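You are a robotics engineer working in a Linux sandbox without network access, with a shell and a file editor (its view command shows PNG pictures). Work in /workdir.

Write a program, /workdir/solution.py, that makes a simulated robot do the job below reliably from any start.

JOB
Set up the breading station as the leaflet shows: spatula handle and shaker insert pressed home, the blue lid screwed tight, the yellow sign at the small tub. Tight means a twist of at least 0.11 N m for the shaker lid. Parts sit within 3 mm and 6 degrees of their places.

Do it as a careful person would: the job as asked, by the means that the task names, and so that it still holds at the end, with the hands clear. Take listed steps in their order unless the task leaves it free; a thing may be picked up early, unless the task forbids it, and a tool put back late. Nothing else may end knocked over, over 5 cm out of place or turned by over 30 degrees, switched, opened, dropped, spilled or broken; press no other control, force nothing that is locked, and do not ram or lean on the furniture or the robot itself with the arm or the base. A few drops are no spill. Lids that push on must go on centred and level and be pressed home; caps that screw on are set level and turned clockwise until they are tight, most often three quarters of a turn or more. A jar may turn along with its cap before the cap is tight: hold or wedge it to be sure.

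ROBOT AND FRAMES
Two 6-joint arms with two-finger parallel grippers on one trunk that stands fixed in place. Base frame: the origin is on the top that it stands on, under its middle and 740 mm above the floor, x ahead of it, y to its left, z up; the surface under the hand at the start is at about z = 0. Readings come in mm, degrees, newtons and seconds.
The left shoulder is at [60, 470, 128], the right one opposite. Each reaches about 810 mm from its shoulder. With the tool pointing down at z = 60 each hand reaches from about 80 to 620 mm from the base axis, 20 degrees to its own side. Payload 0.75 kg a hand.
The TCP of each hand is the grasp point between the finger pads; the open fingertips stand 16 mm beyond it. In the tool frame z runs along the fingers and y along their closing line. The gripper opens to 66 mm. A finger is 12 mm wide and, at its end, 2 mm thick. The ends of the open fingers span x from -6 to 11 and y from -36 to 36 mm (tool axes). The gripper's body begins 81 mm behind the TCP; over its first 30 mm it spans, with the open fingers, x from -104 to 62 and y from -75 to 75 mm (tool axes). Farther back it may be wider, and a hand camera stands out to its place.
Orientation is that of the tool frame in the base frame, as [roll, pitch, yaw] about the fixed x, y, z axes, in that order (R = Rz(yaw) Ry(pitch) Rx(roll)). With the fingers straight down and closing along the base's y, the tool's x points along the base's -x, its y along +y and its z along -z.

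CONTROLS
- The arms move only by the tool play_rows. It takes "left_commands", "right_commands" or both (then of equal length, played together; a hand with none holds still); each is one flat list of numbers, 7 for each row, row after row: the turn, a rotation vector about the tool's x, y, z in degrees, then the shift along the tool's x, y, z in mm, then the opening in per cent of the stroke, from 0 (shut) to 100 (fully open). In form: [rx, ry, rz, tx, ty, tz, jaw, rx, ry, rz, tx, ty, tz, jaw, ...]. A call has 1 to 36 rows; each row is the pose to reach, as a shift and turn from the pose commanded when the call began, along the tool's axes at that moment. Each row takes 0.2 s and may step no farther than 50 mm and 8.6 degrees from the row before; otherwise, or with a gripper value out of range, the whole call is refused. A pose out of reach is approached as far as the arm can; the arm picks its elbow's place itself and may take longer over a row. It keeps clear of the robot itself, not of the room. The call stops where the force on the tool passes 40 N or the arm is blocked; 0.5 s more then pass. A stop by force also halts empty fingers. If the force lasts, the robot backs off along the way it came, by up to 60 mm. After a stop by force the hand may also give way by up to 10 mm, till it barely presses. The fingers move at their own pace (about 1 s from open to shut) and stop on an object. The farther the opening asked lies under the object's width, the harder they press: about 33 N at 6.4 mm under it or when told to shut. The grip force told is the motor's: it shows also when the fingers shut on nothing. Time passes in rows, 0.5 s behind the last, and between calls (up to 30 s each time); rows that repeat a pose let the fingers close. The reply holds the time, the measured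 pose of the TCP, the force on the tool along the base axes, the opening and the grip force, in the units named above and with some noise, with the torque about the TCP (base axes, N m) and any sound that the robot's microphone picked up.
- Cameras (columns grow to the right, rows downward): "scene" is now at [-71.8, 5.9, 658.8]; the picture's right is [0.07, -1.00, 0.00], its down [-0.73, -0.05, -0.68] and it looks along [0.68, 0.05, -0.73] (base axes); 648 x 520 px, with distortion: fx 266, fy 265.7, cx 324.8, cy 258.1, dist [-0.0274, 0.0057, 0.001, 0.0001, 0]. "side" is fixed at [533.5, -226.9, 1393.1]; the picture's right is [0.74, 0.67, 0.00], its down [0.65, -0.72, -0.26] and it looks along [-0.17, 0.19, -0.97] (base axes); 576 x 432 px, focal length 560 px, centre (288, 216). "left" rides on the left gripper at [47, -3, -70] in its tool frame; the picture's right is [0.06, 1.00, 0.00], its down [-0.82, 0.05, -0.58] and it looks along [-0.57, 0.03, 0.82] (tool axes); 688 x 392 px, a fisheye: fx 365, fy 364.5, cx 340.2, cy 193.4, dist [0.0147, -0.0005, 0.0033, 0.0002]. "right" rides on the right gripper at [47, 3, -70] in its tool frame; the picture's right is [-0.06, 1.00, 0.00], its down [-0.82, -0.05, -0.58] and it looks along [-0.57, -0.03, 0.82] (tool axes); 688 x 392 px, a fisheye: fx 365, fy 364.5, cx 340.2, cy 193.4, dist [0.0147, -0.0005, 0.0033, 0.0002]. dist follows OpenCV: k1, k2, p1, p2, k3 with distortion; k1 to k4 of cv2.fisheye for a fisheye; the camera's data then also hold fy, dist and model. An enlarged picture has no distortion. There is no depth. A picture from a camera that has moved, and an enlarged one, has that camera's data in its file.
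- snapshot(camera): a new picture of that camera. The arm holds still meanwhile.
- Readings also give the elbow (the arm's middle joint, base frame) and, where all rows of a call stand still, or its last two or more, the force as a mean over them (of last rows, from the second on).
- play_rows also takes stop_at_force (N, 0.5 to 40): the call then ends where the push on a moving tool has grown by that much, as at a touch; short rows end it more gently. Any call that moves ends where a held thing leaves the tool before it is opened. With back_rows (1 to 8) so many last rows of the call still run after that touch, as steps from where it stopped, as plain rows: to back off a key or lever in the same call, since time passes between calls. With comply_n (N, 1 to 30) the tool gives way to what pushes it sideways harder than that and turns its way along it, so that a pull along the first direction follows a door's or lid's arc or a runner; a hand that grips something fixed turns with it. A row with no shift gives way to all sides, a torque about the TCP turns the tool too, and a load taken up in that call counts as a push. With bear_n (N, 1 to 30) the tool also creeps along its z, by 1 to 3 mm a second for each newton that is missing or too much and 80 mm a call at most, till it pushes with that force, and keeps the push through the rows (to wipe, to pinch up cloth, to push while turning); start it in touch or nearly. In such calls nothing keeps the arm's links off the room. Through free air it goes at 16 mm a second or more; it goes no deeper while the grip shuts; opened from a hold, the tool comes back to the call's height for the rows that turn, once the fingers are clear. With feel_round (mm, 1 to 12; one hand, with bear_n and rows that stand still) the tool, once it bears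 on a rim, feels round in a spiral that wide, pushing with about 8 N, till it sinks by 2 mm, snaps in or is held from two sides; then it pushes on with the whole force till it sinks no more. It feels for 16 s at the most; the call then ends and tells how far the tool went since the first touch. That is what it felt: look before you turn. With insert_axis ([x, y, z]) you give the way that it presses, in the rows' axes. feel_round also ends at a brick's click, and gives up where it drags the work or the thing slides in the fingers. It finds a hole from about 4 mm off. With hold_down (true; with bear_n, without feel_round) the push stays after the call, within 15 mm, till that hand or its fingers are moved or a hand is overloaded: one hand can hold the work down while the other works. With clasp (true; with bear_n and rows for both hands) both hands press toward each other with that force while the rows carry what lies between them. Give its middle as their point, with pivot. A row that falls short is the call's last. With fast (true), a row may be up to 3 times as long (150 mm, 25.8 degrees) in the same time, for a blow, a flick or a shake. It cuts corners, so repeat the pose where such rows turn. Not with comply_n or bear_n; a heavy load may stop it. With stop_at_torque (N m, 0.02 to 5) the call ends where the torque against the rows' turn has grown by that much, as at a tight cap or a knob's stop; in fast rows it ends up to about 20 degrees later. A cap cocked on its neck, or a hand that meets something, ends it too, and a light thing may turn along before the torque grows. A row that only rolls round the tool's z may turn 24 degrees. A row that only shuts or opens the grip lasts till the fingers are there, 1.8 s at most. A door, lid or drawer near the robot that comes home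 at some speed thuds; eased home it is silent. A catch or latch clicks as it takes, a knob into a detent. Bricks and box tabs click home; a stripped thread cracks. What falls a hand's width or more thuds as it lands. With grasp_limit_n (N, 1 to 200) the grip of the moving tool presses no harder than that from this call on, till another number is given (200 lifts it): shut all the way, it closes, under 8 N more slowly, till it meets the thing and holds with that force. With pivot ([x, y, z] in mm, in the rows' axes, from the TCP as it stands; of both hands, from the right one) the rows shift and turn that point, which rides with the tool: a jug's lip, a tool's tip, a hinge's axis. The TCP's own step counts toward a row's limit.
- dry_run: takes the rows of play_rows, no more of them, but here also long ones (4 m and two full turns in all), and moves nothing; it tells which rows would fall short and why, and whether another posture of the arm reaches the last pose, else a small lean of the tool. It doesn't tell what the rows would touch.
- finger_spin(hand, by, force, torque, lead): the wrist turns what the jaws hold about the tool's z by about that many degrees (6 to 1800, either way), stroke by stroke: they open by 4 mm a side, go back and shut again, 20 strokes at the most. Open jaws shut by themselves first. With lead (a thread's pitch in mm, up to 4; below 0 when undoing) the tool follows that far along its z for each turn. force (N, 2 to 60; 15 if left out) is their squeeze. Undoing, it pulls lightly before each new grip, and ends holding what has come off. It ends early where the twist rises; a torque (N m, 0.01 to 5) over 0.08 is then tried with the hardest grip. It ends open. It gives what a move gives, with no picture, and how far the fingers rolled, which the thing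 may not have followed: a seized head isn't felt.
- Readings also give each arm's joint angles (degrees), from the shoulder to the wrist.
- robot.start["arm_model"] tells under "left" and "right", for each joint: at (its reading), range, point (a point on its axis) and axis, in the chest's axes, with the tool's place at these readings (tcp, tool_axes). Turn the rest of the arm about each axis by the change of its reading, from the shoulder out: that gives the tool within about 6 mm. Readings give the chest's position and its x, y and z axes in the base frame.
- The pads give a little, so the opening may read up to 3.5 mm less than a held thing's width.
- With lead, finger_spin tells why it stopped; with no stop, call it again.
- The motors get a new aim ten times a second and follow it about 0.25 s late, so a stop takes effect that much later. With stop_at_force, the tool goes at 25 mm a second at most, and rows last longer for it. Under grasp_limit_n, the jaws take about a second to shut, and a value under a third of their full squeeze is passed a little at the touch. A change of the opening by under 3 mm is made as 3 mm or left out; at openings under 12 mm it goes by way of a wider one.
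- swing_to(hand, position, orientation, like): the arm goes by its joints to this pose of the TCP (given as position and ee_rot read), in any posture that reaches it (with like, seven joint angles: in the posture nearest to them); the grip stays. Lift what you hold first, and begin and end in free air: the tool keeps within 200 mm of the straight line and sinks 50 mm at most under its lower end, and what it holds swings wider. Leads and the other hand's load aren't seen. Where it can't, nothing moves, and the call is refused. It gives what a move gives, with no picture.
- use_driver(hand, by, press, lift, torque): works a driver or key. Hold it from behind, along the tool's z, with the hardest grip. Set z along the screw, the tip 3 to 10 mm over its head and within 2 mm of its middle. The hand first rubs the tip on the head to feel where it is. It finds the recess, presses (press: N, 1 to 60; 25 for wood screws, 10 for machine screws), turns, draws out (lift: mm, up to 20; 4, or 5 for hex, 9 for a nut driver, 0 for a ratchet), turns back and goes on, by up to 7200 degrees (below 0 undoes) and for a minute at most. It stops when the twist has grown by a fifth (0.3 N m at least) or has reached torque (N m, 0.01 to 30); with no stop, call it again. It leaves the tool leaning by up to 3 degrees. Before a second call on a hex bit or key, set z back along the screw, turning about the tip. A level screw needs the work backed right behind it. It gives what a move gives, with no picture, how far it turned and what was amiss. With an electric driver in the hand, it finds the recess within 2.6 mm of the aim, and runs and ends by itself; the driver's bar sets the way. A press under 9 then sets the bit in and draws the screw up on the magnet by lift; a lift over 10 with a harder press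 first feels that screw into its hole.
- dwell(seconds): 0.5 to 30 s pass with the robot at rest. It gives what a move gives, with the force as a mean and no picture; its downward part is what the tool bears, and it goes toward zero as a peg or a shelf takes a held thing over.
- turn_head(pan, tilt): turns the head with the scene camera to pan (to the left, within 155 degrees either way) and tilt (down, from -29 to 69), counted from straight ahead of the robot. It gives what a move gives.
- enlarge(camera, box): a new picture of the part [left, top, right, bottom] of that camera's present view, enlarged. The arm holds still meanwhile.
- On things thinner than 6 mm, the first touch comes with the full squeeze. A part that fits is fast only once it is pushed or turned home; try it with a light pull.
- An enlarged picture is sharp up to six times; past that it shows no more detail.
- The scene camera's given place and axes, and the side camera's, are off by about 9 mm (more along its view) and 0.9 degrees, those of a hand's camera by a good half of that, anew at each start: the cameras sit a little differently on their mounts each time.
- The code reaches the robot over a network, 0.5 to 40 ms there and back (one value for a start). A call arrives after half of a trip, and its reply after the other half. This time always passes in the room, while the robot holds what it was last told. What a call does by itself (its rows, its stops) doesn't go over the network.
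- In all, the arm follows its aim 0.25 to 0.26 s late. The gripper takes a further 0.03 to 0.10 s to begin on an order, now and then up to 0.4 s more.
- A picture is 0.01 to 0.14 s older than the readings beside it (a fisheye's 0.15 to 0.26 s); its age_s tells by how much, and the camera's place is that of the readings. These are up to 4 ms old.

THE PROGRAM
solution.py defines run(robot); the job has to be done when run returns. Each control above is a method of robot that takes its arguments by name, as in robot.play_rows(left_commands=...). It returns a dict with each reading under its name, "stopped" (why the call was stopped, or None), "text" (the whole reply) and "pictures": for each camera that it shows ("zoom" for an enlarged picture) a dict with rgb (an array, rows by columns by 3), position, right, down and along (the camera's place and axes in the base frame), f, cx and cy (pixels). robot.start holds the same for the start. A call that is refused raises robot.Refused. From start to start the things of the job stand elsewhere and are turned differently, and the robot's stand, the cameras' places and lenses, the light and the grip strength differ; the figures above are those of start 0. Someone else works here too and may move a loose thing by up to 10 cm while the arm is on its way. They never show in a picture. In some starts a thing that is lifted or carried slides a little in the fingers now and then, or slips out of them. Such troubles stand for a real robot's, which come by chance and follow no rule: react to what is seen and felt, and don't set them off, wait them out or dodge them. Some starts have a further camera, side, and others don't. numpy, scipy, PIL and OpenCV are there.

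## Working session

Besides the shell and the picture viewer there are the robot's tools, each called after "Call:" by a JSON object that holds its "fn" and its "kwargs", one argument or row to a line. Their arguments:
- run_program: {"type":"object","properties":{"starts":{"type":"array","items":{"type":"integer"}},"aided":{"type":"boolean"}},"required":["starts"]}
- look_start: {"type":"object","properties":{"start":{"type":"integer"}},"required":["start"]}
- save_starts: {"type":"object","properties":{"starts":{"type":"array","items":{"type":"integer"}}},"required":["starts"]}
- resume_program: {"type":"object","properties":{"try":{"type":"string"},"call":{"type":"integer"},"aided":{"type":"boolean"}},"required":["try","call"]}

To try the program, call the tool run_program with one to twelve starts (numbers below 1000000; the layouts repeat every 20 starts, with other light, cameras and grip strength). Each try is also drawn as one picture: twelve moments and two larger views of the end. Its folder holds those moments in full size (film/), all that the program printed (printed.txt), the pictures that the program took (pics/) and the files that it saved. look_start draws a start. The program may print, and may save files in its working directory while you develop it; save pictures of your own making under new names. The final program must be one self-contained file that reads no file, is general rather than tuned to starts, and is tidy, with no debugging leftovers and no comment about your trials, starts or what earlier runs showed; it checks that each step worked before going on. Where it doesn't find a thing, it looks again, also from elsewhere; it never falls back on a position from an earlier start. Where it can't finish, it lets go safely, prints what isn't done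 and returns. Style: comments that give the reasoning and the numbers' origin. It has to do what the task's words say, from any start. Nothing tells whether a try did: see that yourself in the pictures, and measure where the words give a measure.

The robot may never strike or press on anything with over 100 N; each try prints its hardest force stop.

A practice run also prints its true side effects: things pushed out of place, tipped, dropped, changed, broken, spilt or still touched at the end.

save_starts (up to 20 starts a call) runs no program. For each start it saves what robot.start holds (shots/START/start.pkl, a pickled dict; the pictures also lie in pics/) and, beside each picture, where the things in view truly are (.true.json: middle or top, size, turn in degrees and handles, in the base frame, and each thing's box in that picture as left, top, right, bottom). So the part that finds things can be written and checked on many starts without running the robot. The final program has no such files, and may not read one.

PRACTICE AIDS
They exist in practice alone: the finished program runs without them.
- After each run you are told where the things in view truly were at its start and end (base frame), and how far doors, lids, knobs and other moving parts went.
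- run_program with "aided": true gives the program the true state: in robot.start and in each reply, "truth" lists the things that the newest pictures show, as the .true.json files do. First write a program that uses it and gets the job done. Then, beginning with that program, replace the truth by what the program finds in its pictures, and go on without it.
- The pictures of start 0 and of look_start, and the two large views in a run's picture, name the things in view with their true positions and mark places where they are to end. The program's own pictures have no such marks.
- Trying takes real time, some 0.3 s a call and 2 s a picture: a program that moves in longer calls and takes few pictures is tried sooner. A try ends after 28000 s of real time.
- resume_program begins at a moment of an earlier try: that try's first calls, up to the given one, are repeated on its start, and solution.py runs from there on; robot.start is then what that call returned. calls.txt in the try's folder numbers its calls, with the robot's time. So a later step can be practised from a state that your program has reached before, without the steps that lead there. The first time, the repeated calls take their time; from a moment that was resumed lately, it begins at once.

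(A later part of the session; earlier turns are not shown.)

```bash
cd /workdir && cat src/g_sight.py src/gh_hunt.py
```

```text
# ---------------------------------------------------------------------------------------------
# Sight: taking pictures, following known things in them, and seeking things that are not known.
# ---------------------------------------------------------------------------------------------

GOOD_MATCH = 0.45  # true matches reach 0.5 to 0.9, chance ones stay under 0.4
SUPPORTS = {"board": BOARD_TOP, "utensil tray": TRAY_FLOOR, "tub tray": TRAY_FLOOR}
FURNITURE = (*SUPPORTS, "leaflet")
SIGNS = ("yellow sign", "orange sign")
IN_STANDS = ("spatula head", "spatula handle", *SIGNS)  # these may lean a little
WORK_MIDDLE = np.array([400.0, 0, 0])  # of the table's part that the arms reach


class Cell:
    """The robot with its belief."""

    def __init__(self, robot):
        self.robot, self.belief, self.at_rest, self.sounds = robot, Belief(), True, ""
        self.doubtful = set()  # things that are no longer where the belief has them
        self.arms = {name: Arm(self, name) for name in ("left", "right")}
        self.lenses = {name: Lens(robot.start["pictures"][name]) for name in ("scene", "left", "right")}
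        self.belief.put("head", Frame(None, self.lenses["scene"].stated), np.zeros((6, 6)))
        self.belief.put("scene camera", Frame("head", np.eye(4)), scatter_of(6, 6, 10, 0.7, 0.7, 0.7))

    def call(self, control, **arguments):
        reply = getattr(self.robot, control)(**arguments)
        for arm in self.arms.values():
            before = arm.linkage.reading
            arm.take(reply)
            # What the error model leaves out grows with the way that the joints have gone.
            way = np.abs(arm.linkage.reading - before).sum()
            self.belief.loosen(arm.name, way / 100 * scatter_of(0.04, 0.04, 0.04, 0.08, 0.08, 0.08, 0, 0))
        self.at_rest = control == "dwell"
        self.sounds += str(reply.get("heard", ""))
        return reply

    def check_loads(self):
        """Fingers that have shut farther than on their load have lost it. Till it is found again the belief keeps it
        deep under the spot where it fell, in nobody's way."""
        for arm in self.arms.values():
            name = arm.load
            if name and arm.opening < max(arm.held_at - 4, arm.held_at / 2):
                self.belief.hang(name, None)
                self.belief.frames[name].local[2, 3] -= 1000
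                self.doubtful.add(name)
                raise Trouble(f"the {name} slipped out of the fingers")

    def other(self, arm):
        return self.arms["left" if arm.name == "right" else "right"]

    def picture(self, camera, around=None):
        """A picture, enlarged about some points if they are given; its pose is the belief's frame "view"."""
        if not self.at_rest:
            self.call("dwell", seconds=0.5)  # the arm still creeps by half a millimetre when a move returns
            self.check_loads()
        box = None if around is None else self.box(camera, around)
        if box is None:
            picture = Picture(self.robot.snapshot(camera=camera)["pictures"][camera])
        else:
            picture = Picture(self.robot.enlarge(camera=camera, box=box)["pictures"]["zoom"])
        if camera == "scene" and box is None:
            self.belief.frames["head"].local = picture.stated
        nominal = self.belief.pose("head") if camera == "scene" else self.arms[camera].reading @ self.arms[camera].mount
        aim = pose(rotation=(inverse(nominal) @ picture.stated)[:3, :3])
        shake = (0.05, 0.01) if camera == "scene" else (0.25, 0.07)
        self.belief.put("view", Frame(camera + " camera", aim), scatter_of(*np.repeat(shake, 3)))
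        note_picture(self, camera, picture)  #DBG
        return picture

    def box(self, camera, points):
        lens, local = self.lenses[camera], apply(inverse(self.belief.pose(camera + " camera")), points)
        pixels = lens.project(local)
        half = np.maximum(np.ptp(pixels, axis=0) / 2 + 6, lens.size.min() / 12)
        if local[:, 2].min() < 20 or half.max() > 0.45 * lens.size.min():
            return None
        middle = np.clip((pixels.min(0) + pixels.max(0)) / 2, half, lens.size - half)
        return np.r_[middle - half, middle + half].tolist()

    def corners(self, name, margin=0.0):
        thing = THINGS[name]
        return apply(self.belief.pose(name), thing.corners + margin * np.sign(thing.corners - thing.middle))

    def screens(self, but, behind):
        """Faces of all that may hide something, but for one thing or pair of fingers and the arm behind the camera."""
        faces = [apply(self.belief.pose(name), THINGS[name].shape.faces) for name in self.belief.things()
                 if name != but and name not in self.doubtful]
        for arm in self.arms.values():
            if arm.name != but:
                faces.append(apply(arm.tool, finger_shape(arm.opening).faces))
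            if arm is not behind:
                faces.append(faces_of(arm.blocks(arm.joints, arm.opening)[1]))
        return np.concatenate(faces)

    def screens_in_view(self, but):
        behind = next((arm for arm in self.arms.values() if self.belief.rides_on("view", arm.name)), None)
        return apply(inverse(self.belief.pose("view")), self.screens(but, behind))

    def keep(self, picture, name):
        """The newest picture as a view in which to hunt for a thing."""
        likely = picture.tinted(TINTS[name]) if name in TINTS else np.full(picture.size[::-1], 0.2)
        return View(picture, self.belief.pose("view"), self.screens_in_view(name), likely)

    def fit(self, picture, name, narrow=False):
        """Matches a thing, or a hand's fingers, near where the belief has it. Returns the match and what learn needs."""
        shape = finger_shape(self.arms[name].opening) if name in self.arms else THINGS[name].shape
        place, slope = self.belief.relative(name, "view")
        # No shape is exact, so each view of it has a small error of its own.
        own = (0.35, 0.4) if name in self.arms else (1.2, 0.3) if name in (*STANDS, "leaflet") else (0.15, 0.12)
        scatter = slope @ self.belief.covariance @ slope.T + scatter_of(*np.repeat(own, 3))
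        if narrow:
            found = Match(picture, shape, place, scatter, self.screens_in_view(name), np.zeros(6))
        else:
            found = match(picture, shape, place, scatter, self.screens_in_view(name))
        note_match(self, picture, name, found, place)  #DBG
        return found, slope, scatter

    def observe(self, picture, name, least=GOOD_MATCH):
        """Learns from a thing in a picture. True if it is there, False if it is not, None if the picture cannot tell."""
        found, slope, scatter = self.fit(picture, name)
        if found is None or found.count < 25:
            return None
        if found.merit < least - 0.01 or found.surprise > 40:
            return False
        self.belief.learn(slope, scatter, found.information, found.evidence)
        return True

    def look(self, camera, names, around=None):
        picture = self.picture(camera, around)
        return {name: self.observe(picture, name) for name in names if name in self.belief.frames}

    def is_over(self, support, points):
        if support not in self.belief.frames:
            return np.zeros(len(points), bool)
        return (np.abs(apply(inverse(self.belief.pose(support)), points)[:, :2]) < THINGS[support].high[:2]).all(1)

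    def support_at(self, point):
        return next((name for name in SUPPORTS if self.is_over(name, point[None])[0]), None)

    def ground(self, points):
        """Height of the table, tray or board at some points."""
        return np.max([level * self.is_over(name, points) for name, level in SUPPORTS.items()], axis=0)

    def candidates(self, picture, name, middle, radius):
        """Upright poses within a circle of the table where a thing's colour and outline fit the picture.
        Each comes with its score and with the coarseness of the grid that was tried."""
        thing, view = THINGS[name], inverse(self.belief.pose("view"))
        pixel = apply(view, np.r_[middle[:2], 0])[2] / picture.focal[0]
        cell = int(2 ** np.clip(np.round(np.log2(np.sort(thing.high - thing.low)[1] / pixel / 16)), 1, 4))
        pitch = cell * pixel
        ticks = np.arange(-radius, radius + 1, pitch)
        grid = np.array(np.meshgrid(ticks, ticks, 0)).reshape(3, -1).T
        grid = grid[np.linalg.norm(grid, axis=1) <= radius] + np.r_[middle[:2], 0]
        ground = self.ground(grid)
        if name in FURNITURE:
            grid = grid[(ground == 0) & (np.abs(grid[:, 0] - WORK_MIDDLE[0]) < 300)]
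        else:
            grid[:, 2] = ground
        grid = grid[picture.inside(picture.project(apply(view, grid + thing.middle)))]
        if name in TINTS and len(grid):
            spots = np.outer([0.2, 0.5, 0.8], Z) * thing.high[2]
            pixels = picture.project(apply(view, grid[:, None] + spots))
            tint = cv2.blur(picture.tinted(TINTS[name]), (3 * cell,) * 2 if name in FURNITURE else (3, 3))
            grid = grid[tint[tuple(np.clip(pixels, 0, picture.size - 1).astype(int).T[::-1])].max(0) > 0.3]
        turns = int(np.radians(thing.period) * np.linalg.norm(thing.high[:2]) / 1.25 / pitch) + 1
        found = []
        for yaw in np.arange(turns if len(grid) else 0) * thing.period / turns:
            turned, anchor = pose(rotation=Z * yaw), np.median(grid, axis=0)
            place = view @ shifted(turned, anchor)
            outline = Outline(picture, thing.shape, place, np.zeros((0, 4, 3)), count=120, margin=-500)
            if len(outline.points) < 12:
                continue
            shifts = (grid - anchor) @ view[:3, :3].T
            better = np.argsort(-outline.slid_scores(place, shifts, cell, every=4))[:100 + len(grid) // 20]
            scores = outline.slid_scores(place, shifts[better], cell)
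            found += [(scores[k], shifted(turned, grid[better[k]]), (pitch, thing.period / turns)) for k in np.argsort(-scores)[:12]]
        return found

    def seek(self, picture, name, middle, radius, tries=4):
        """The best pose for a thing in a picture as (quality, pose), or None. The belief is left as it was."""
        found = sorted(self.candidates(picture, name, middle, radius), key=lambda candidate: -candidate[0])
        tried, best = [], None
        for score, guess, (pitch, step) in found:
            corners = apply(guess, THINGS[name].corners)
            if any(np.linalg.norm(corners - other, axis=1).max() < 3 * pitch for other in tried) or self.taken(name, guess, 1.5 * pitch):
                continue
            if len(tried) == tries or (best and score < 0.75 * found[0][0]):
                break
            tried.append(corners)
            fit = self.try_at(picture, name, guess, pitch, step)
            note(f"      seek {name} {guess[:3, 3].round()} {yaw_of(guess):.0f} {score:.2f} -> {fit[0]:.2f}")  #DBG
            if fit[0] > (best[0] if best else GOOD_MATCH):
                best = fit
        return best

    def try_at(self, picture, name, guess, shift, yaw):
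        """Quality and pose of a thing's best match near a guess that may be off by some shift and yaw."""
        known, view = self.belief.traced("view")
        # The guess takes up the camera's error across the table, but not that of its height and tilt.
        slope = np.diag([0, 0, 1, 1, 1, 0]) @ carried(guess[:3, 3] - known[:3, 3]) @ view
        scatter = slope @ self.belief.covariance @ slope.T + scatter_of(0.7 * shift, 0.7 * shift, 1, 1, 1, 0.7 * yaw + 0.1)
        place = inverse(known) @ guess
        fit = match(picture, THINGS[name].shape, place, in_axes(known).T @ scatter @ in_axes(known), self.screens_in_view(name), keep=1)
        return (0.0, guess) if fit is None or fit.count < 25 else (fit.quality, known @ moved(place, fit.step))

    def colour_at(self, picture, name, place):
        """0 to 1: how far the picture has a thing's colour where its upper half would be."""
        spots = apply(inverse(self.belief.pose("view")) @ place, np.outer([0.6, 0.7, 0.8, 0.9], Z) * THINGS[name].high[2])
        return float(picture.sample(picture.tinted(TINTS[name]), picture.project(spots)[None]).mean())

    def taken(self, name, place, slack):
        """Whether a thing at this pose would lie in another one; trays, board and leaflet don't share any ground."""
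        if name in FURNITURE:
            others = [apply(self.belief.pose(other), THINGS[other].corners * [1, 1, 50]) for other in self.belief.things()
                      if other != name and other in FURNITURE]
            return bool(others) and least_gap(apply(place, THINGS[name].corners * [1, 1, 50])[None], np.array(others)) < -10 - slack
        others = self.belief.blocks([other for other in self.belief.things() if other not in (name, *SUPPORTS, *self.doubtful)])
        return len(others) > 0 and least_gap(apply(place, THINGS[name].blocks), others) < -4 - slack

    def enter(self, picture, name, place):
        """Puts a thing that was found into the belief, as well known as the picture shows it and resting on its ground."""
        view = self.belief.pose("view")
        self.belief.put(name, Frame("view", inverse(view) @ place), scatter_of(8, 8, 15, 2, 2, 2))
        found, slope, scatter = self.fit(picture, name, narrow=True)
        if found.count:
            self.belief.learn(slope, scatter, found.information, found.evidence)
        self.belief.hang(name, None)
        place = self.belief.pose(name)
        height = 0 if name in FURNITURE else self.ground(place[None, :3, 3])[0]
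        play = (0.2, 0.05, 0.05) if name in FURNITURE else (0.6, 1.5, 1.5) if name in IN_STANDS else (0.6, 0.3, 0.3)
        self.belief.assume(name, None, flat_pose(*place[:2, 3], height, yaw_of(place)), scatter_of(1e3, 1e3, *play, 1e3))
        if name not in FURNITURE:
            self.belief.hang(name, self.support_at(place[:3, 3]))
        note(f"   enter {name} {self.belief.pose(name)[:3, 3].round(1)} {yaw_of(self.belief.pose(name)):.1f}")  #DBG


# ---------------------------------------------------------------------------------------------
# A part that fell can lie anyhow, so its pose is sought in several pictures at once.
# ---------------------------------------------------------------------------------------------

class View:
    """A picture that is kept, with the camera's pose, what hides things in it, and how likely each pixel is a given thing's."""

    def __init__(self, picture, eye, screens, likely):
        self.picture, self.inverse, self.screens, self.likely = picture, inverse(eye), screens, np.float32(likely)
        self.blurred = functools.cache(lambda cell: cv2.GaussianBlur(self.likely, (0, 0), cell / 2))
        # Where edges lie thick, as on the sifter's grid, any outline finds some.
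        self.clutter = functools.cache(lambda cell: cv2.GaussianBlur(picture.edge_map(cell).mean(0, dtype=np.float32), (0, 0), 3) / 255)

    @staticmethod
    def at(image, pixels):
        column, row = (np.clip(pixels[..., k] + 0.5, 0, image.shape[1 - k] - 1).astype(np.int32) for k in (0, 1))
        return image[row, column]


class Hunt:
    """Many guesses climb toward a better fit of a thing's colour and edges to all views, from coarse to fine."""

    def __init__(self, name, whole, close):
        self.thing, self.whole, self.close, self.random = THINGS[name], whole, close, np.random.default_rng(0)
        shape, blocks, self.half = self.thing.shape, self.thing.blocks - self.thing.middle, (self.thing.high - self.thing.low) / 2
        ways = shape.edges[:, 1] - shape.edges[:, 0]
        # An edge between two facets of a rounded side is seldom an outline, so it gets fewer points.
        bend = np.degrees(np.arccos(np.clip((shape.normals[:, 0] * shape.normals[:, 1]).sum(1), -1, 1)))
        run = np.cumsum(np.linalg.norm(ways, axis=1) * np.maximum(shape.trust[:, 0] * np.minimum(bend + 10, 100) / 100, shape.trust[:, 1]))
        marks = (np.arange(130) + 0.5) * run[-1] / 130
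        edge = np.searchsorted(run, marks)
        points = shape.edges[edge, 1] - ways[edge] * ((run[edge] - marks) / np.diff(run, prepend=0)[edge])[:, None] - self.thing.middle
        self.points, self.normals, self.trust = np.float32([points, points + unit(ways[edge])]), shape.normals[edge], shape.trust[edge]
        sides = blocks[:, [1, 3, 4]] - blocks[:, :1]
        volume = np.abs(np.linalg.det(sides))
        which = self.random.choice(len(blocks), 48, p=volume / volume.sum())
        self.bulk = np.float32(blocks[which, 0] + np.einsum("ij,ijk->ik", self.random.uniform(size=(48, 3)), sides[which]))

    def scores(self, turns, middles, scale, edges=True):
        """How well each pose fits, within about scale mm. It cannot lie below the table."""
        total = np.minimum(middles[:, 2] + (turns[:, 2] @ (self.thing.blocks.reshape(-1, 3) - self.thing.middle).T).min(1) + scale, 0) / 20
        for view in [self.whole, *self.close]:
            axes, origins = np.float32(view.inverse[:3, :3] @ turns), np.float32(apply(view.inverse, middles))
            picture, across = view.picture, axes.transpose(0, 2, 1)
            cell = int(2 ** np.clip(np.round(np.log2(scale * picture.focal[0] / np.linalg.norm(origins[0]))), 0, 4))
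            eye = -np.einsum("nij,ni->nj", axes, origins)
            # The more of the picture a pose explains, the better it is; a bar seen end on explains little.
            area = np.abs(unit(eye)) @ unit(1 / self.half)
            total += (0.3 + 0.7 * area) * (view.at(view.blurred(cell), picture.project(self.bulk @ across + origins[:, None])).mean(1) - 0.2)
            if edges:
                pixels, ahead = (picture.project(points @ across + origins[:, None]) for points in self.points)
                first, second = ((eye @ n.T - (n * self.points[0]).sum(1)) / np.linalg.norm(eye, axis=1)[:, None] for n in self.normals.transpose(1, 0, 2))
                weight = np.where(np.minimum(first, second) > 0.2, self.trust[:, 1], self.trust[:, 0]) * (np.maximum(first, second) > -0.1)
                lengths = np.sqrt(np.maximum(1 - (unit(eye) @ (self.points[1] - self.points[0]).T) ** 2, 0))
                fits = picture.edginess(pixels, ahead - pixels, cell) - view.at(view.clutter(cell), pixels / cell + 0.5)
                total += 1.5 * (fits * weight * lengths).sum(1) / (weight.sum(1) + 15)
        return total

    def best(self, turns, middles, scale, count):
        """The best poses that differ by more than scale; those that a turn about z makes alike count as one."""
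        score = np.concatenate([self.scores(turns[k:k + 1000], middles[k:k + 1000], scale) for k in range(0, len(turns), 1000)])
        spin = turns[:, :, :1] * turns[:, None, :, 0] * self.half[0] * (self.thing.period == 180)
        marks = np.c_[middles, turns[:, :, 2] * self.half.max(), spin.reshape(-1, 9) / 2]
        if self.thing.period == 90:
            marks = np.c_[marks, (turns[:, :, 0] ** 4 + turns[:, :, 1] ** 4) * self.half[0]]
        order, chosen = np.argsort(-score), []
        while len(order) and len(chosen) < count:
            chosen.append(order[0])
            order = order[np.linalg.norm(marks[order] - marks[order[0]], axis=1) > scale]
        return turns[chosen], middles[chosen]

    def guesses(self, spot, spread):
        """Poses for the thing, best first. It lies within about spread mm of the head's line of sight to a spot of the table."""
        count, random, eye = 60000, self.random, inverse(self.whole.inverse)[:3, 3]
        # Most things that fall stay near upright, and most come to lie low.
        tilted = Rotation.from_rotvec(random.normal(size=(count // 2, 3)) * [0.4, 0.4, 0]) * Rotation.from_rotvec(np.outer(random.uniform(0, 2 * np.pi, count // 2), Z))
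        turns = np.r_[tilted.as_matrix(), Rotation.from_quat(random.normal(size=(count // 2, 4))).as_matrix()]
        heights = 70 * random.uniform(size=count) ** 2 - (turns[:, 2] @ (self.thing.corners - self.thing.middle).T).min(1)
        middles = spot + np.outer(heights / eye[2], eye - spot) + random.normal(size=(count, 3)) * [spread, spread, 0]
        coarse = np.clip(self.half.max() / 5, 5, 10)
        better = np.argsort(-np.concatenate([self.scores(turns[k:k + 5000], middles[k:k + 5000], coarse, False) for k in range(0, count, 5000)]))[:12000]
        turns, middles = turns[better], middles[better]
        levers = np.sqrt((self.half ** 2).sum() - self.half ** 2)
        for scale, number in zip(coarse * np.array([1, 0.6, 0.35, 0.2]), (160, 80, 40, 16)):
            turns, middles = self.best(turns, middles, scale, number)
            for _ in range(5):
                steps = random.normal(size=(len(turns), 24, 6)) * random.uniform(0.2, 1, (len(turns), 24, 1)) * scale
                steps[:, 0] = 0
                turned = turns[:, None] @ Rotation.from_rotvec(steps[..., 3:].reshape(-1, 3) / levers).as_matrix().reshape(-1, 24, 3, 3)
                slid = middles[:, None] + steps[..., :3]
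                climb = np.arange(len(turns)), self.scores(turned.reshape(-1, 3, 3), slid.reshape(-1, 3), scale).reshape(-1, 24).argmax(1)
                turns, middles = turned[climb], slid[climb]
        return [pose(middle - rotation @ self.thing.middle, rotation) for rotation, middle in zip(*self.best(turns, middles, 4.0, 6))]

    def refine(self, place):
        """Draws a guess onto the edges of all views. Returns how well it then fits them, and the pose."""
        lever = carried(-place[:3, :3] @ self.thing.middle)
        for slack in (2.0, 1.0):
            scatter = scatter_of(*[slack] * 3, *np.degrees(slack / np.sqrt((self.half ** 2).sum() - self.half ** 2)))
            scatter, fits = lever @ in_axes(place) @ scatter @ in_axes(place).T @ lever.T, []
            for view in self.close:
                # Each view is itself off by about 0.7 mm.
                axes, own = in_axes(view.inverse), scatter_of(0.7, 0.7, 0.7, 0.2, 0.2, 0.2)
                fit = match(view.picture, self.thing.shape, view.inverse @ place, axes @ (scatter + own) @ axes.T, view.screens, keep=1)
                if fit and fit.count >= 25:
                    gain = scatter @ np.linalg.inv(scatter + own)
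                    place = moved(place, gain @ axes.T @ fit.step)
                    scatter = scatter - gain @ (scatter + own - np.linalg.inv(np.linalg.inv(scatter + own) + axes.T @ fit.information @ axes)) @ gain.T
                fits.append((fit.quality, min(fit.count, 100)) if fit and fit.count >= 25 else (0.25, 40))
        quality, weight = np.array(fits).T
        return quality @ weight / weight.sum(), place

    def pattern(self, place):
        """Above 0 if the views show a pattern where the thing has one, below 0 if it is plain there."""
        total = 0.0
        for view, (points, ways, normal) in itertools.product(self.close, self.thing.patterns):
            local, ahead = apply(view.inverse @ place, [points, points + 0.1 * ways])
            slant, pixels = -unit(local.mean(0)) @ (view.inverse @ place)[:3, :3] @ normal, view.picture.project(local)
            if slant > 0.3:
                cell = 1 if view.picture.focal[0] < 1.2 * local[0, 2] else 2
                shown = view.picture.edginess(pixels, view.picture.project(ahead) - pixels, cell) - 0.25
                total += slant * (shown * ~hidden(local, view.screens)).mean()
        return total

    def right_way_up(self, place):
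        """Of a pose and the one upside down from it, the one that the thing's patterns bear out."""
        return max((place, self.thing.upside_down(place)), key=self.pattern)
```

```bash
cd /workdir && cat src/c_models.py src/e_belief.py
```

```text
# ---------------------------------------------------------------------------------------------
# The things of the job. All sizes were measured from close-up pictures of them. Each thing's origin
# is the middle of its foot, and its x runs along its longer side.
# ---------------------------------------------------------------------------------------------

BOARD_TOP, TRAY_FLOOR = 12.0, 4.0
# Middle (x, y), outer size, top and wall of each holder on the board and each stand on the trays.
HOLDERS = {
    "spatula head": (-85.2, 84.0, 58.0, 20.9, 54.0, 4.5),
    "shaker": (74.3, 83.8, 59.9, 59.9, 35.6, 4.5),
    "small tub": (-82.1, -18.3, 107.2, 107.2, 19.3, 4.4),
    "large tub": (74.3, -18.4, 132.2, 132.2, 19.3, 4.4),
    "yellow sign": (-82.1, -101.7, 58.8, 13.6, 23.8, 3.9),
    "orange sign": (74.2, -101.7, 58.8, 13.6, 23.8, 3.9),
}
STANDS = {
    "utensil tray": [(62.1, -21.2, 58.1, 19.0, 40.0, 4.0), (70.3, 100.0, 24.0, 16.0, 43.5, 4.0)],
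    "tub tray": [(75.0, -100.2, 60.2, 14.6, 14.0, 4.0), (75.0, -20.0, 60.2, 14.6, 14.0, 4.0)],
}


class Thing:
    """period is the turn about z after which it looks the same, 0 for a round thing. Where its outline is the same
    upside down, patterns tell which way up it is: points on the edges of print, a hole or a hollow, the ways
    that those run, and the face's normal."""

    def __init__(self, shape, blocks, period, patterns=()):
        self.shape, self.blocks, self.period, self.patterns = shape, np.array(blocks), period, patterns
        corners = self.blocks.reshape(-1, 3)
        self.low, self.high = corners.min(0), corners.max(0)
        self.middle = (self.low + self.high) / 2
        self.corners = block(*(self.high - self.low)[:2], self.low[2], self.high[2], *self.middle[:2])

    def upside_down(self, place):
        return place @ pose(Z * self.high[2], X * 180)


def add_holder(shape, holder, foot, wall_trust, top_trust, throat_trust):
    x, y, width, depth, top, wall = holder
    chamfer = 2.2
    rings = [rect(width - 2 * inset, depth - 2 * inset, z, x, y)
             for inset, z in ((0, foot), (0, top), (wall - chamfer, top), (wall, top - chamfer), (wall, foot))]
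    shape.skin(rings, [wall_trust, top_trust, (throat_trust[0], 0.2 * throat_trust[1]), throat_trust, UNSEEN],
               [wall_trust, UNSEEN, UNSEEN, UNSEEN])
    return walls(rings[0], rings[1], wall)


def make_board():
    # The board and its holders' walls are wood on wood; only the grey rims stand out well.
    shape, blocks = Shape().skin([rect(310, 230, 0), rect(310, 230, BOARD_TOP)]), [block(310, 230, 0, BOARD_TOP)]
    for holder in HOLDERS.values():
        blocks += add_holder(shape, holder, BOARD_TOP, (0.15, 0), SHARP, SHARP)
    return Thing(shape, blocks, 360)


def make_tray(stands):
    rings = [rect(241 - inset, 331 - inset, z, corner=12) for inset, z in ((4, 8.7), (0, 12.7), (4, 14.7))]
    shape = Shape().skin(rings, [UNSEEN, (0.5, 0.5), UNSEEN], solid=False)
    blocks = [block(241, 331, 0, TRAY_FLOOR)] + walls(rect(241, 331, 0), rect(241, 331, 14), 6)
    for stand in stands:
        blocks += add_holder(shape, stand, TRAY_FLOOR, OUTLINE, FAINT, UNSEEN)
    return Thing(shape, blocks, 360)


def make_leaflet():
    # A sheet that leans back by 30 degrees on its stand.
    sheet = np.array([[[210, y + 3, z], [-210, y + 3, z], [-210, y, z], [210, y, z]] for y, z in ((-98, 1), (55, 265))], float)
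    bulk = np.r_[rect(420, 193, 0), rect(420, 44, 265, y=75)]
    return Thing(Shape().skin(sheet, [OUTLINE, SHARP], [SHARP]), [bulk], 360)


def make_head():
    blade = [rect(39.6, 2.4, 0), rect(47.6, 5.9, 4.6), rect(47.6, 10.9, 18.5), rect(47.6, 10.9, 55)]
    shape = Shape().skin(blade, [OUTLINE] * 3 + [UNSEEN], [OUTLINE, FAINT, FAINT])
    top = np.array([[23.8, 5.45], [7.45, 5.45], [7.45, 6.0]])  # it is a little thicker round the socket
    top = np.r_[top, top[::-1] * [-1, 1]]
    shape.skin([np.c_[np.r_[top, -top], np.full(12, z)] for z in (55, 75)], [UNSEEN, FAINT], [OUTLINE])
    return Thing(shape.mark(rect(14.9, 6.4, 75), SHARP), [block(47.6, 10.9, 0, 75)], 180)


def make_bar(width, depth, height, patterns=()):
    shape = Shape().skin([rect(width, depth, z, corner=0.8) for z in (0, height)], [OUTLINE, FAINT], [OUTLINE])
    return Thing(shape, [block(width, depth, 0, height)], 180, patterns)


def make_sign():
    word = np.array([[x, 0, z] for x in range(-16, 17, 2) for z in (27, 30)])
    return make_bar(50, 5, 42, [(word + 2.5 * side, Z, side) for side in (Y, -Y)])


def make_shaker():
    shape = Shape().skin([rect(side, side, z, corner=2) for side, z in ((49.5, 0), (49.5, 63), (40, 71.8))],
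                         [OUTLINE] * 3, [OUTLINE] * 2)
    neck = [(19.7, 71.8), (19.7, 81.5), (18.6, 82.6), (16, 82.6), (16, 89.4), (14.9, 90.5), (12.9, 90.5)]
    shape.skin([circle(*ring) for ring in neck], [OUTLINE, (1, 0.3), (1, 0.3), (0.5, 0.2), (1, 0.3), (1, 0.3), SHARP],
               [OUTLINE, OUTLINE, UNSEEN, OUTLINE, OUTLINE, UNSEEN])
    return Thing(shape, [block(49.5, 49.5, 0, 68), block(34, 34, 68, 90.5)], 90)


def ring_pattern(radius, z, normal):
    return circle(radius, z), np.cross(Z, circle(1, 0)), normal


def make_insert():
    shape = Shape().skin([circle(19.5, 0), circle(19.5, 9.6), circle(18.7, 10.4)], [OUTLINE, (1, 0.2), (1, 0.5)], [OUTLINE, UNSEEN])
    return Thing(shape.mark(circle(2.7, 10.4, sides=12), SHARP), [block(36, 36, 0, 10.4)], 0, [ring_pattern(2.7, 10.4, Z)])


def make_lid():
    shape = Shape().skin([circle(24.6, 0), circle(24.6, 24)], [OUTLINE, FAINT], [OUTLINE])
    return Thing(shape, [block(46, 46, 0, 24)], 0, [ring_pattern(20, 0, -Z)])


def make_sifter():
    shape = Shape().skin([rect(112.7, 112.7, 0), rect(112.7, 112.7, 8.6)], [(0.5, 0), SHARP], [OUTLINE])
    knob = [(5.1, 8.6), (5.1, 38.3), (7.9, 38.3), (11.2, 41.4), (11.2, 53.8), (7.9, 58)]
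    shape.skin([circle(*ring, sides=24) for ring in knob], [UNSEEN] * 2 + [OUTLINE] * 4, [OUTLINE, UNSEEN] + [OUTLINE] * 3)
    return Thing(shape.mark(rect(104, 104, 8.6), (0.5, 0.5)), [block(112.7, 112.7, 0, 8.6), block(22, 22, 8.6, 58)], 90)


def make_tub(side, height):
    # The walls, 2.7 thick, draw in by 4.5 toward the foot.
    rings = [rect(side - 9, side - 9, 6, corner=12), rect(side, side, height, corner=12),
             rect(side - 5.4, side - 5.4, height, corner=9.3), rect(side - 24.7, side - 24.7, 2.5, corner=9.4)]
    shape = Shape(milky=True).skin(rings, [OUTLINE, FAINT, OUTLINE, (0.5, 0.5)], [OUTLINE, UNSEEN, UNSEEN])
    foot = side - 10
    return Thing(shape, [block(foot, foot, 0, 2.5)] + walls(rect(foot, foot, 0), rect(side, side, height), 2.7), 90)


THINGS = {
    "board": make_board(), "leaflet": make_leaflet(), **{name: make_tray(stands) for name, stands in STANDS.items()},
    "spatula head": make_head(), "spatula handle": make_bar(14, 6, 170),
    "shaker": make_shaker(), "insert": make_insert(), "lid": make_lid(), "sifter": make_sifter(),
    "small tub": make_tub(105, 44), "large tub": make_tub(130, 50),
    "yellow sign": make_sign(), "orange sign": make_sign(),
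}
# Their colours in the pictures, as red against green and yellow against blue (see Picture).
TINTS = {
    "utensil tray": (0.02, 0.08), "tub tray": (0.0, 0.05), "leaflet": (0.03, 0.1), "spatula head": (1.2, 0.6),
    "spatula handle": (0.37, 0.77), "shaker": (0.0, 0.39), "insert": (0.03, 0.1), "lid": (-0.4, -0.55),
    "sifter": (0.03, 0.1), "yellow sign": (0.15, 0.92), "orange sign": (0.52, 0.84),
}


# ---------------------------------------------------------------------------------------------
# The gripper, in the tool's axes.
# ---------------------------------------------------------------------------------------------

STROKE, TIP = 66.0, 16.0
# Cross-sections of a finger as its camera shows them: z, least and most x, inner and outer face from the jaw's opening.
FINGER = [(-66, -23, 27, 2, 22), (-50, -21, 29, 2, 22), (-41, -19, 21, 1.7, 21), (-28, -15.1, 17.8, 3.1, 18.6), (TIP, -1.5, 8.9, -0.1, 0.3)]
# Rail, camera, motor bracket and wrist; together they fill the span that is given for the gripper's body.
BODY = np.array([block(60, 150, -115, -81), block(48, 56, -115, -58, x=48), block(104, 70, -140, -83, x=-52), block(80, 80, -235, -115)])


def finger_rings(opening, side):
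    return [rect(high - low, outer - inner, z, (high + low) / 2, side * (opening + inner + outer) / 2)
            for z, low, high, inner, outer in FINGER]


@functools.lru_cache(maxsize=8)
def finger_shape(opening):
    shape = Shape()
    for side in (1, -1):
        shape.skin(finger_rings(opening, side), [UNSEEN] * 4 + [OUTLINE], [UNSEEN] * 3 + [OUTLINE])
    return shape


@functools.cache
def finger_blocks(opening):
    out = []
    for side in (1, -1):
        rings = finger_rings(opening, side)
        out += [np.r_[rings[3], rings[4]], np.r_[rings[1], rings[3]], np.r_[rings[1] - 31 * Z, rings[1]]]
    return np.array(out)


# ---------------------------------------------------------------------------------------------
# Belief: one Kalman filter over the cameras' mounts, the arms' errors and the things' poses.
# Every picture so also calibrates the arm that took it or that shows in it.
# ---------------------------------------------------------------------------------------------

def scatter_of(*deviations):
    return np.diag(np.square(np.array(deviations, float)))


class Frame:
    """A pose in a parent's axes; its errors are a shift and a turn in those axes."""
    size = 6

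    def __init__(self, parent, local):
        self.parent, self.local = parent, local

    def slope(self):
        return np.eye(6)

    def correct(self, step):
        self.local = moved(self.local, step)


class Linkage:
    """The tool in the axes of its arm's foot; its errors are the joints' zeros and two links' lengths."""
    size = 8

    def __init__(self, parent, kinematics):
        self.parent, self.true = parent, copy.copy(kinematics)
        self.reading, self.zeros = np.zeros(6), np.zeros(6)

    @property
    def joints(self):
        return self.reading + self.zeros

    @property
    def local(self):
        return self.true.tool(self.joints)

    def slope(self):
        links = unit(np.diff(self.true.chain(self.joints)[1][1:4], axis=0))
        return np.c_[self.true.jacobian(self.joints), np.r_[links.T, np.zeros((3, 2))]]

    def correct(self, step):
        self.zeros = self.zeros + step[:6]
        self.true.upper += step[6]
        self.true.fore += step[7]


class Belief:
    def __init__(self):
        self.frames, self.slots, self.covariance = {}, {}, np.zeros((0, 0))

    def put(self, name, frame, scatter):
        """Enters a frame whose errors have nothing to do with any others."""
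        if name not in self.slots:
            self.slots[name] = slice(len(self.covariance), len(self.covariance) + frame.size)
            self.covariance = np.pad(self.covariance, (0, frame.size))
        slot = self.slots[name]
        self.covariance[slot], self.covariance[:, slot] = 0, 0
        self.covariance[slot, slot], self.frames[name] = scatter, frame

    def forget(self, name):
        del self.frames[name]

    def loosen(self, name, scatter):
        self.covariance[self.slots[name], self.slots[name]] += scatter

    def pose(self, name):
        return np.eye(4) if name is None else self.pose(self.frames[name].parent) @ self.frames[name].local

    def traced(self, name):
        """A frame's pose, and how it depends on all the errors."""
        if name is None:
            return np.eye(4), np.zeros((6, len(self.covariance)))
        frame = self.frames[name]
        parent, slope = self.traced(frame.parent)
        own = parent @ frame.local
        slope = carried(own[:3, 3] - parent[:3, 3]) @ slope
        slope[:, self.slots[name]] += in_axes(parent) @ frame.slope()
        return own, slope

    def relative(self, name, base):
        """The same for one frame as seen from another."""
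        (own, slope), (other, other_slope) = self.traced(name), self.traced(base)
        return inverse(other) @ own, in_axes(other).T @ (slope - carried(own[:3, 3] - other[:3, 3]) @ other_slope)

    def scatter(self, name, base):
        slope = self.relative(name, base)[1]
        return slope @ self.covariance @ slope.T

    def hang(self, name, parent):
        """Lets a frame ride with another parent from now on, keeping what is known of it."""
        local, slope = self.relative(name, parent)
        change = np.eye(len(self.covariance))
        change[self.slots[name]] = slope
        self.covariance, self.frames[name] = change @ self.covariance @ change.T, Frame(parent, local)

    def learn(self, slope, scatter, information, evidence):
        """Takes in a measurement of a relative pose that had the given slope and was expected with that scatter."""
        gain = self.covariance @ slope.T @ np.linalg.inv(np.eye(6) + information @ scatter)
        for name, frame in self.frames.items():
            frame.correct(gain[self.slots[name]] @ evidence)
        shrunk = self.covariance - gain @ information @ slope @ self.covariance
        self.covariance = (shrunk + shrunk.T) / 2

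    def assume(self, name, base, expected, scatter):
        """Takes in what is known without looking, such as that a thing stands on the table."""
        local, slope = self.relative(name, base)
        information = np.linalg.inv(scatter)
        self.learn(slope, slope @ self.covariance @ slope.T, information, information @ difference(local, expected))

    def rides_on(self, name, parent):
        return name is not None and (name == parent or self.rides_on(self.frames[name].parent, parent))

    def root(self, name):
        return name if self.frames[name].parent is None else self.root(self.frames[name].parent)

    def things(self):
        return [name for name in THINGS if name in self.frames]

    def blocks(self, names):
        return np.concatenate([np.zeros((0, 8, 3))] + [apply(self.pose(name), THINGS[name].blocks) for name in names])
```

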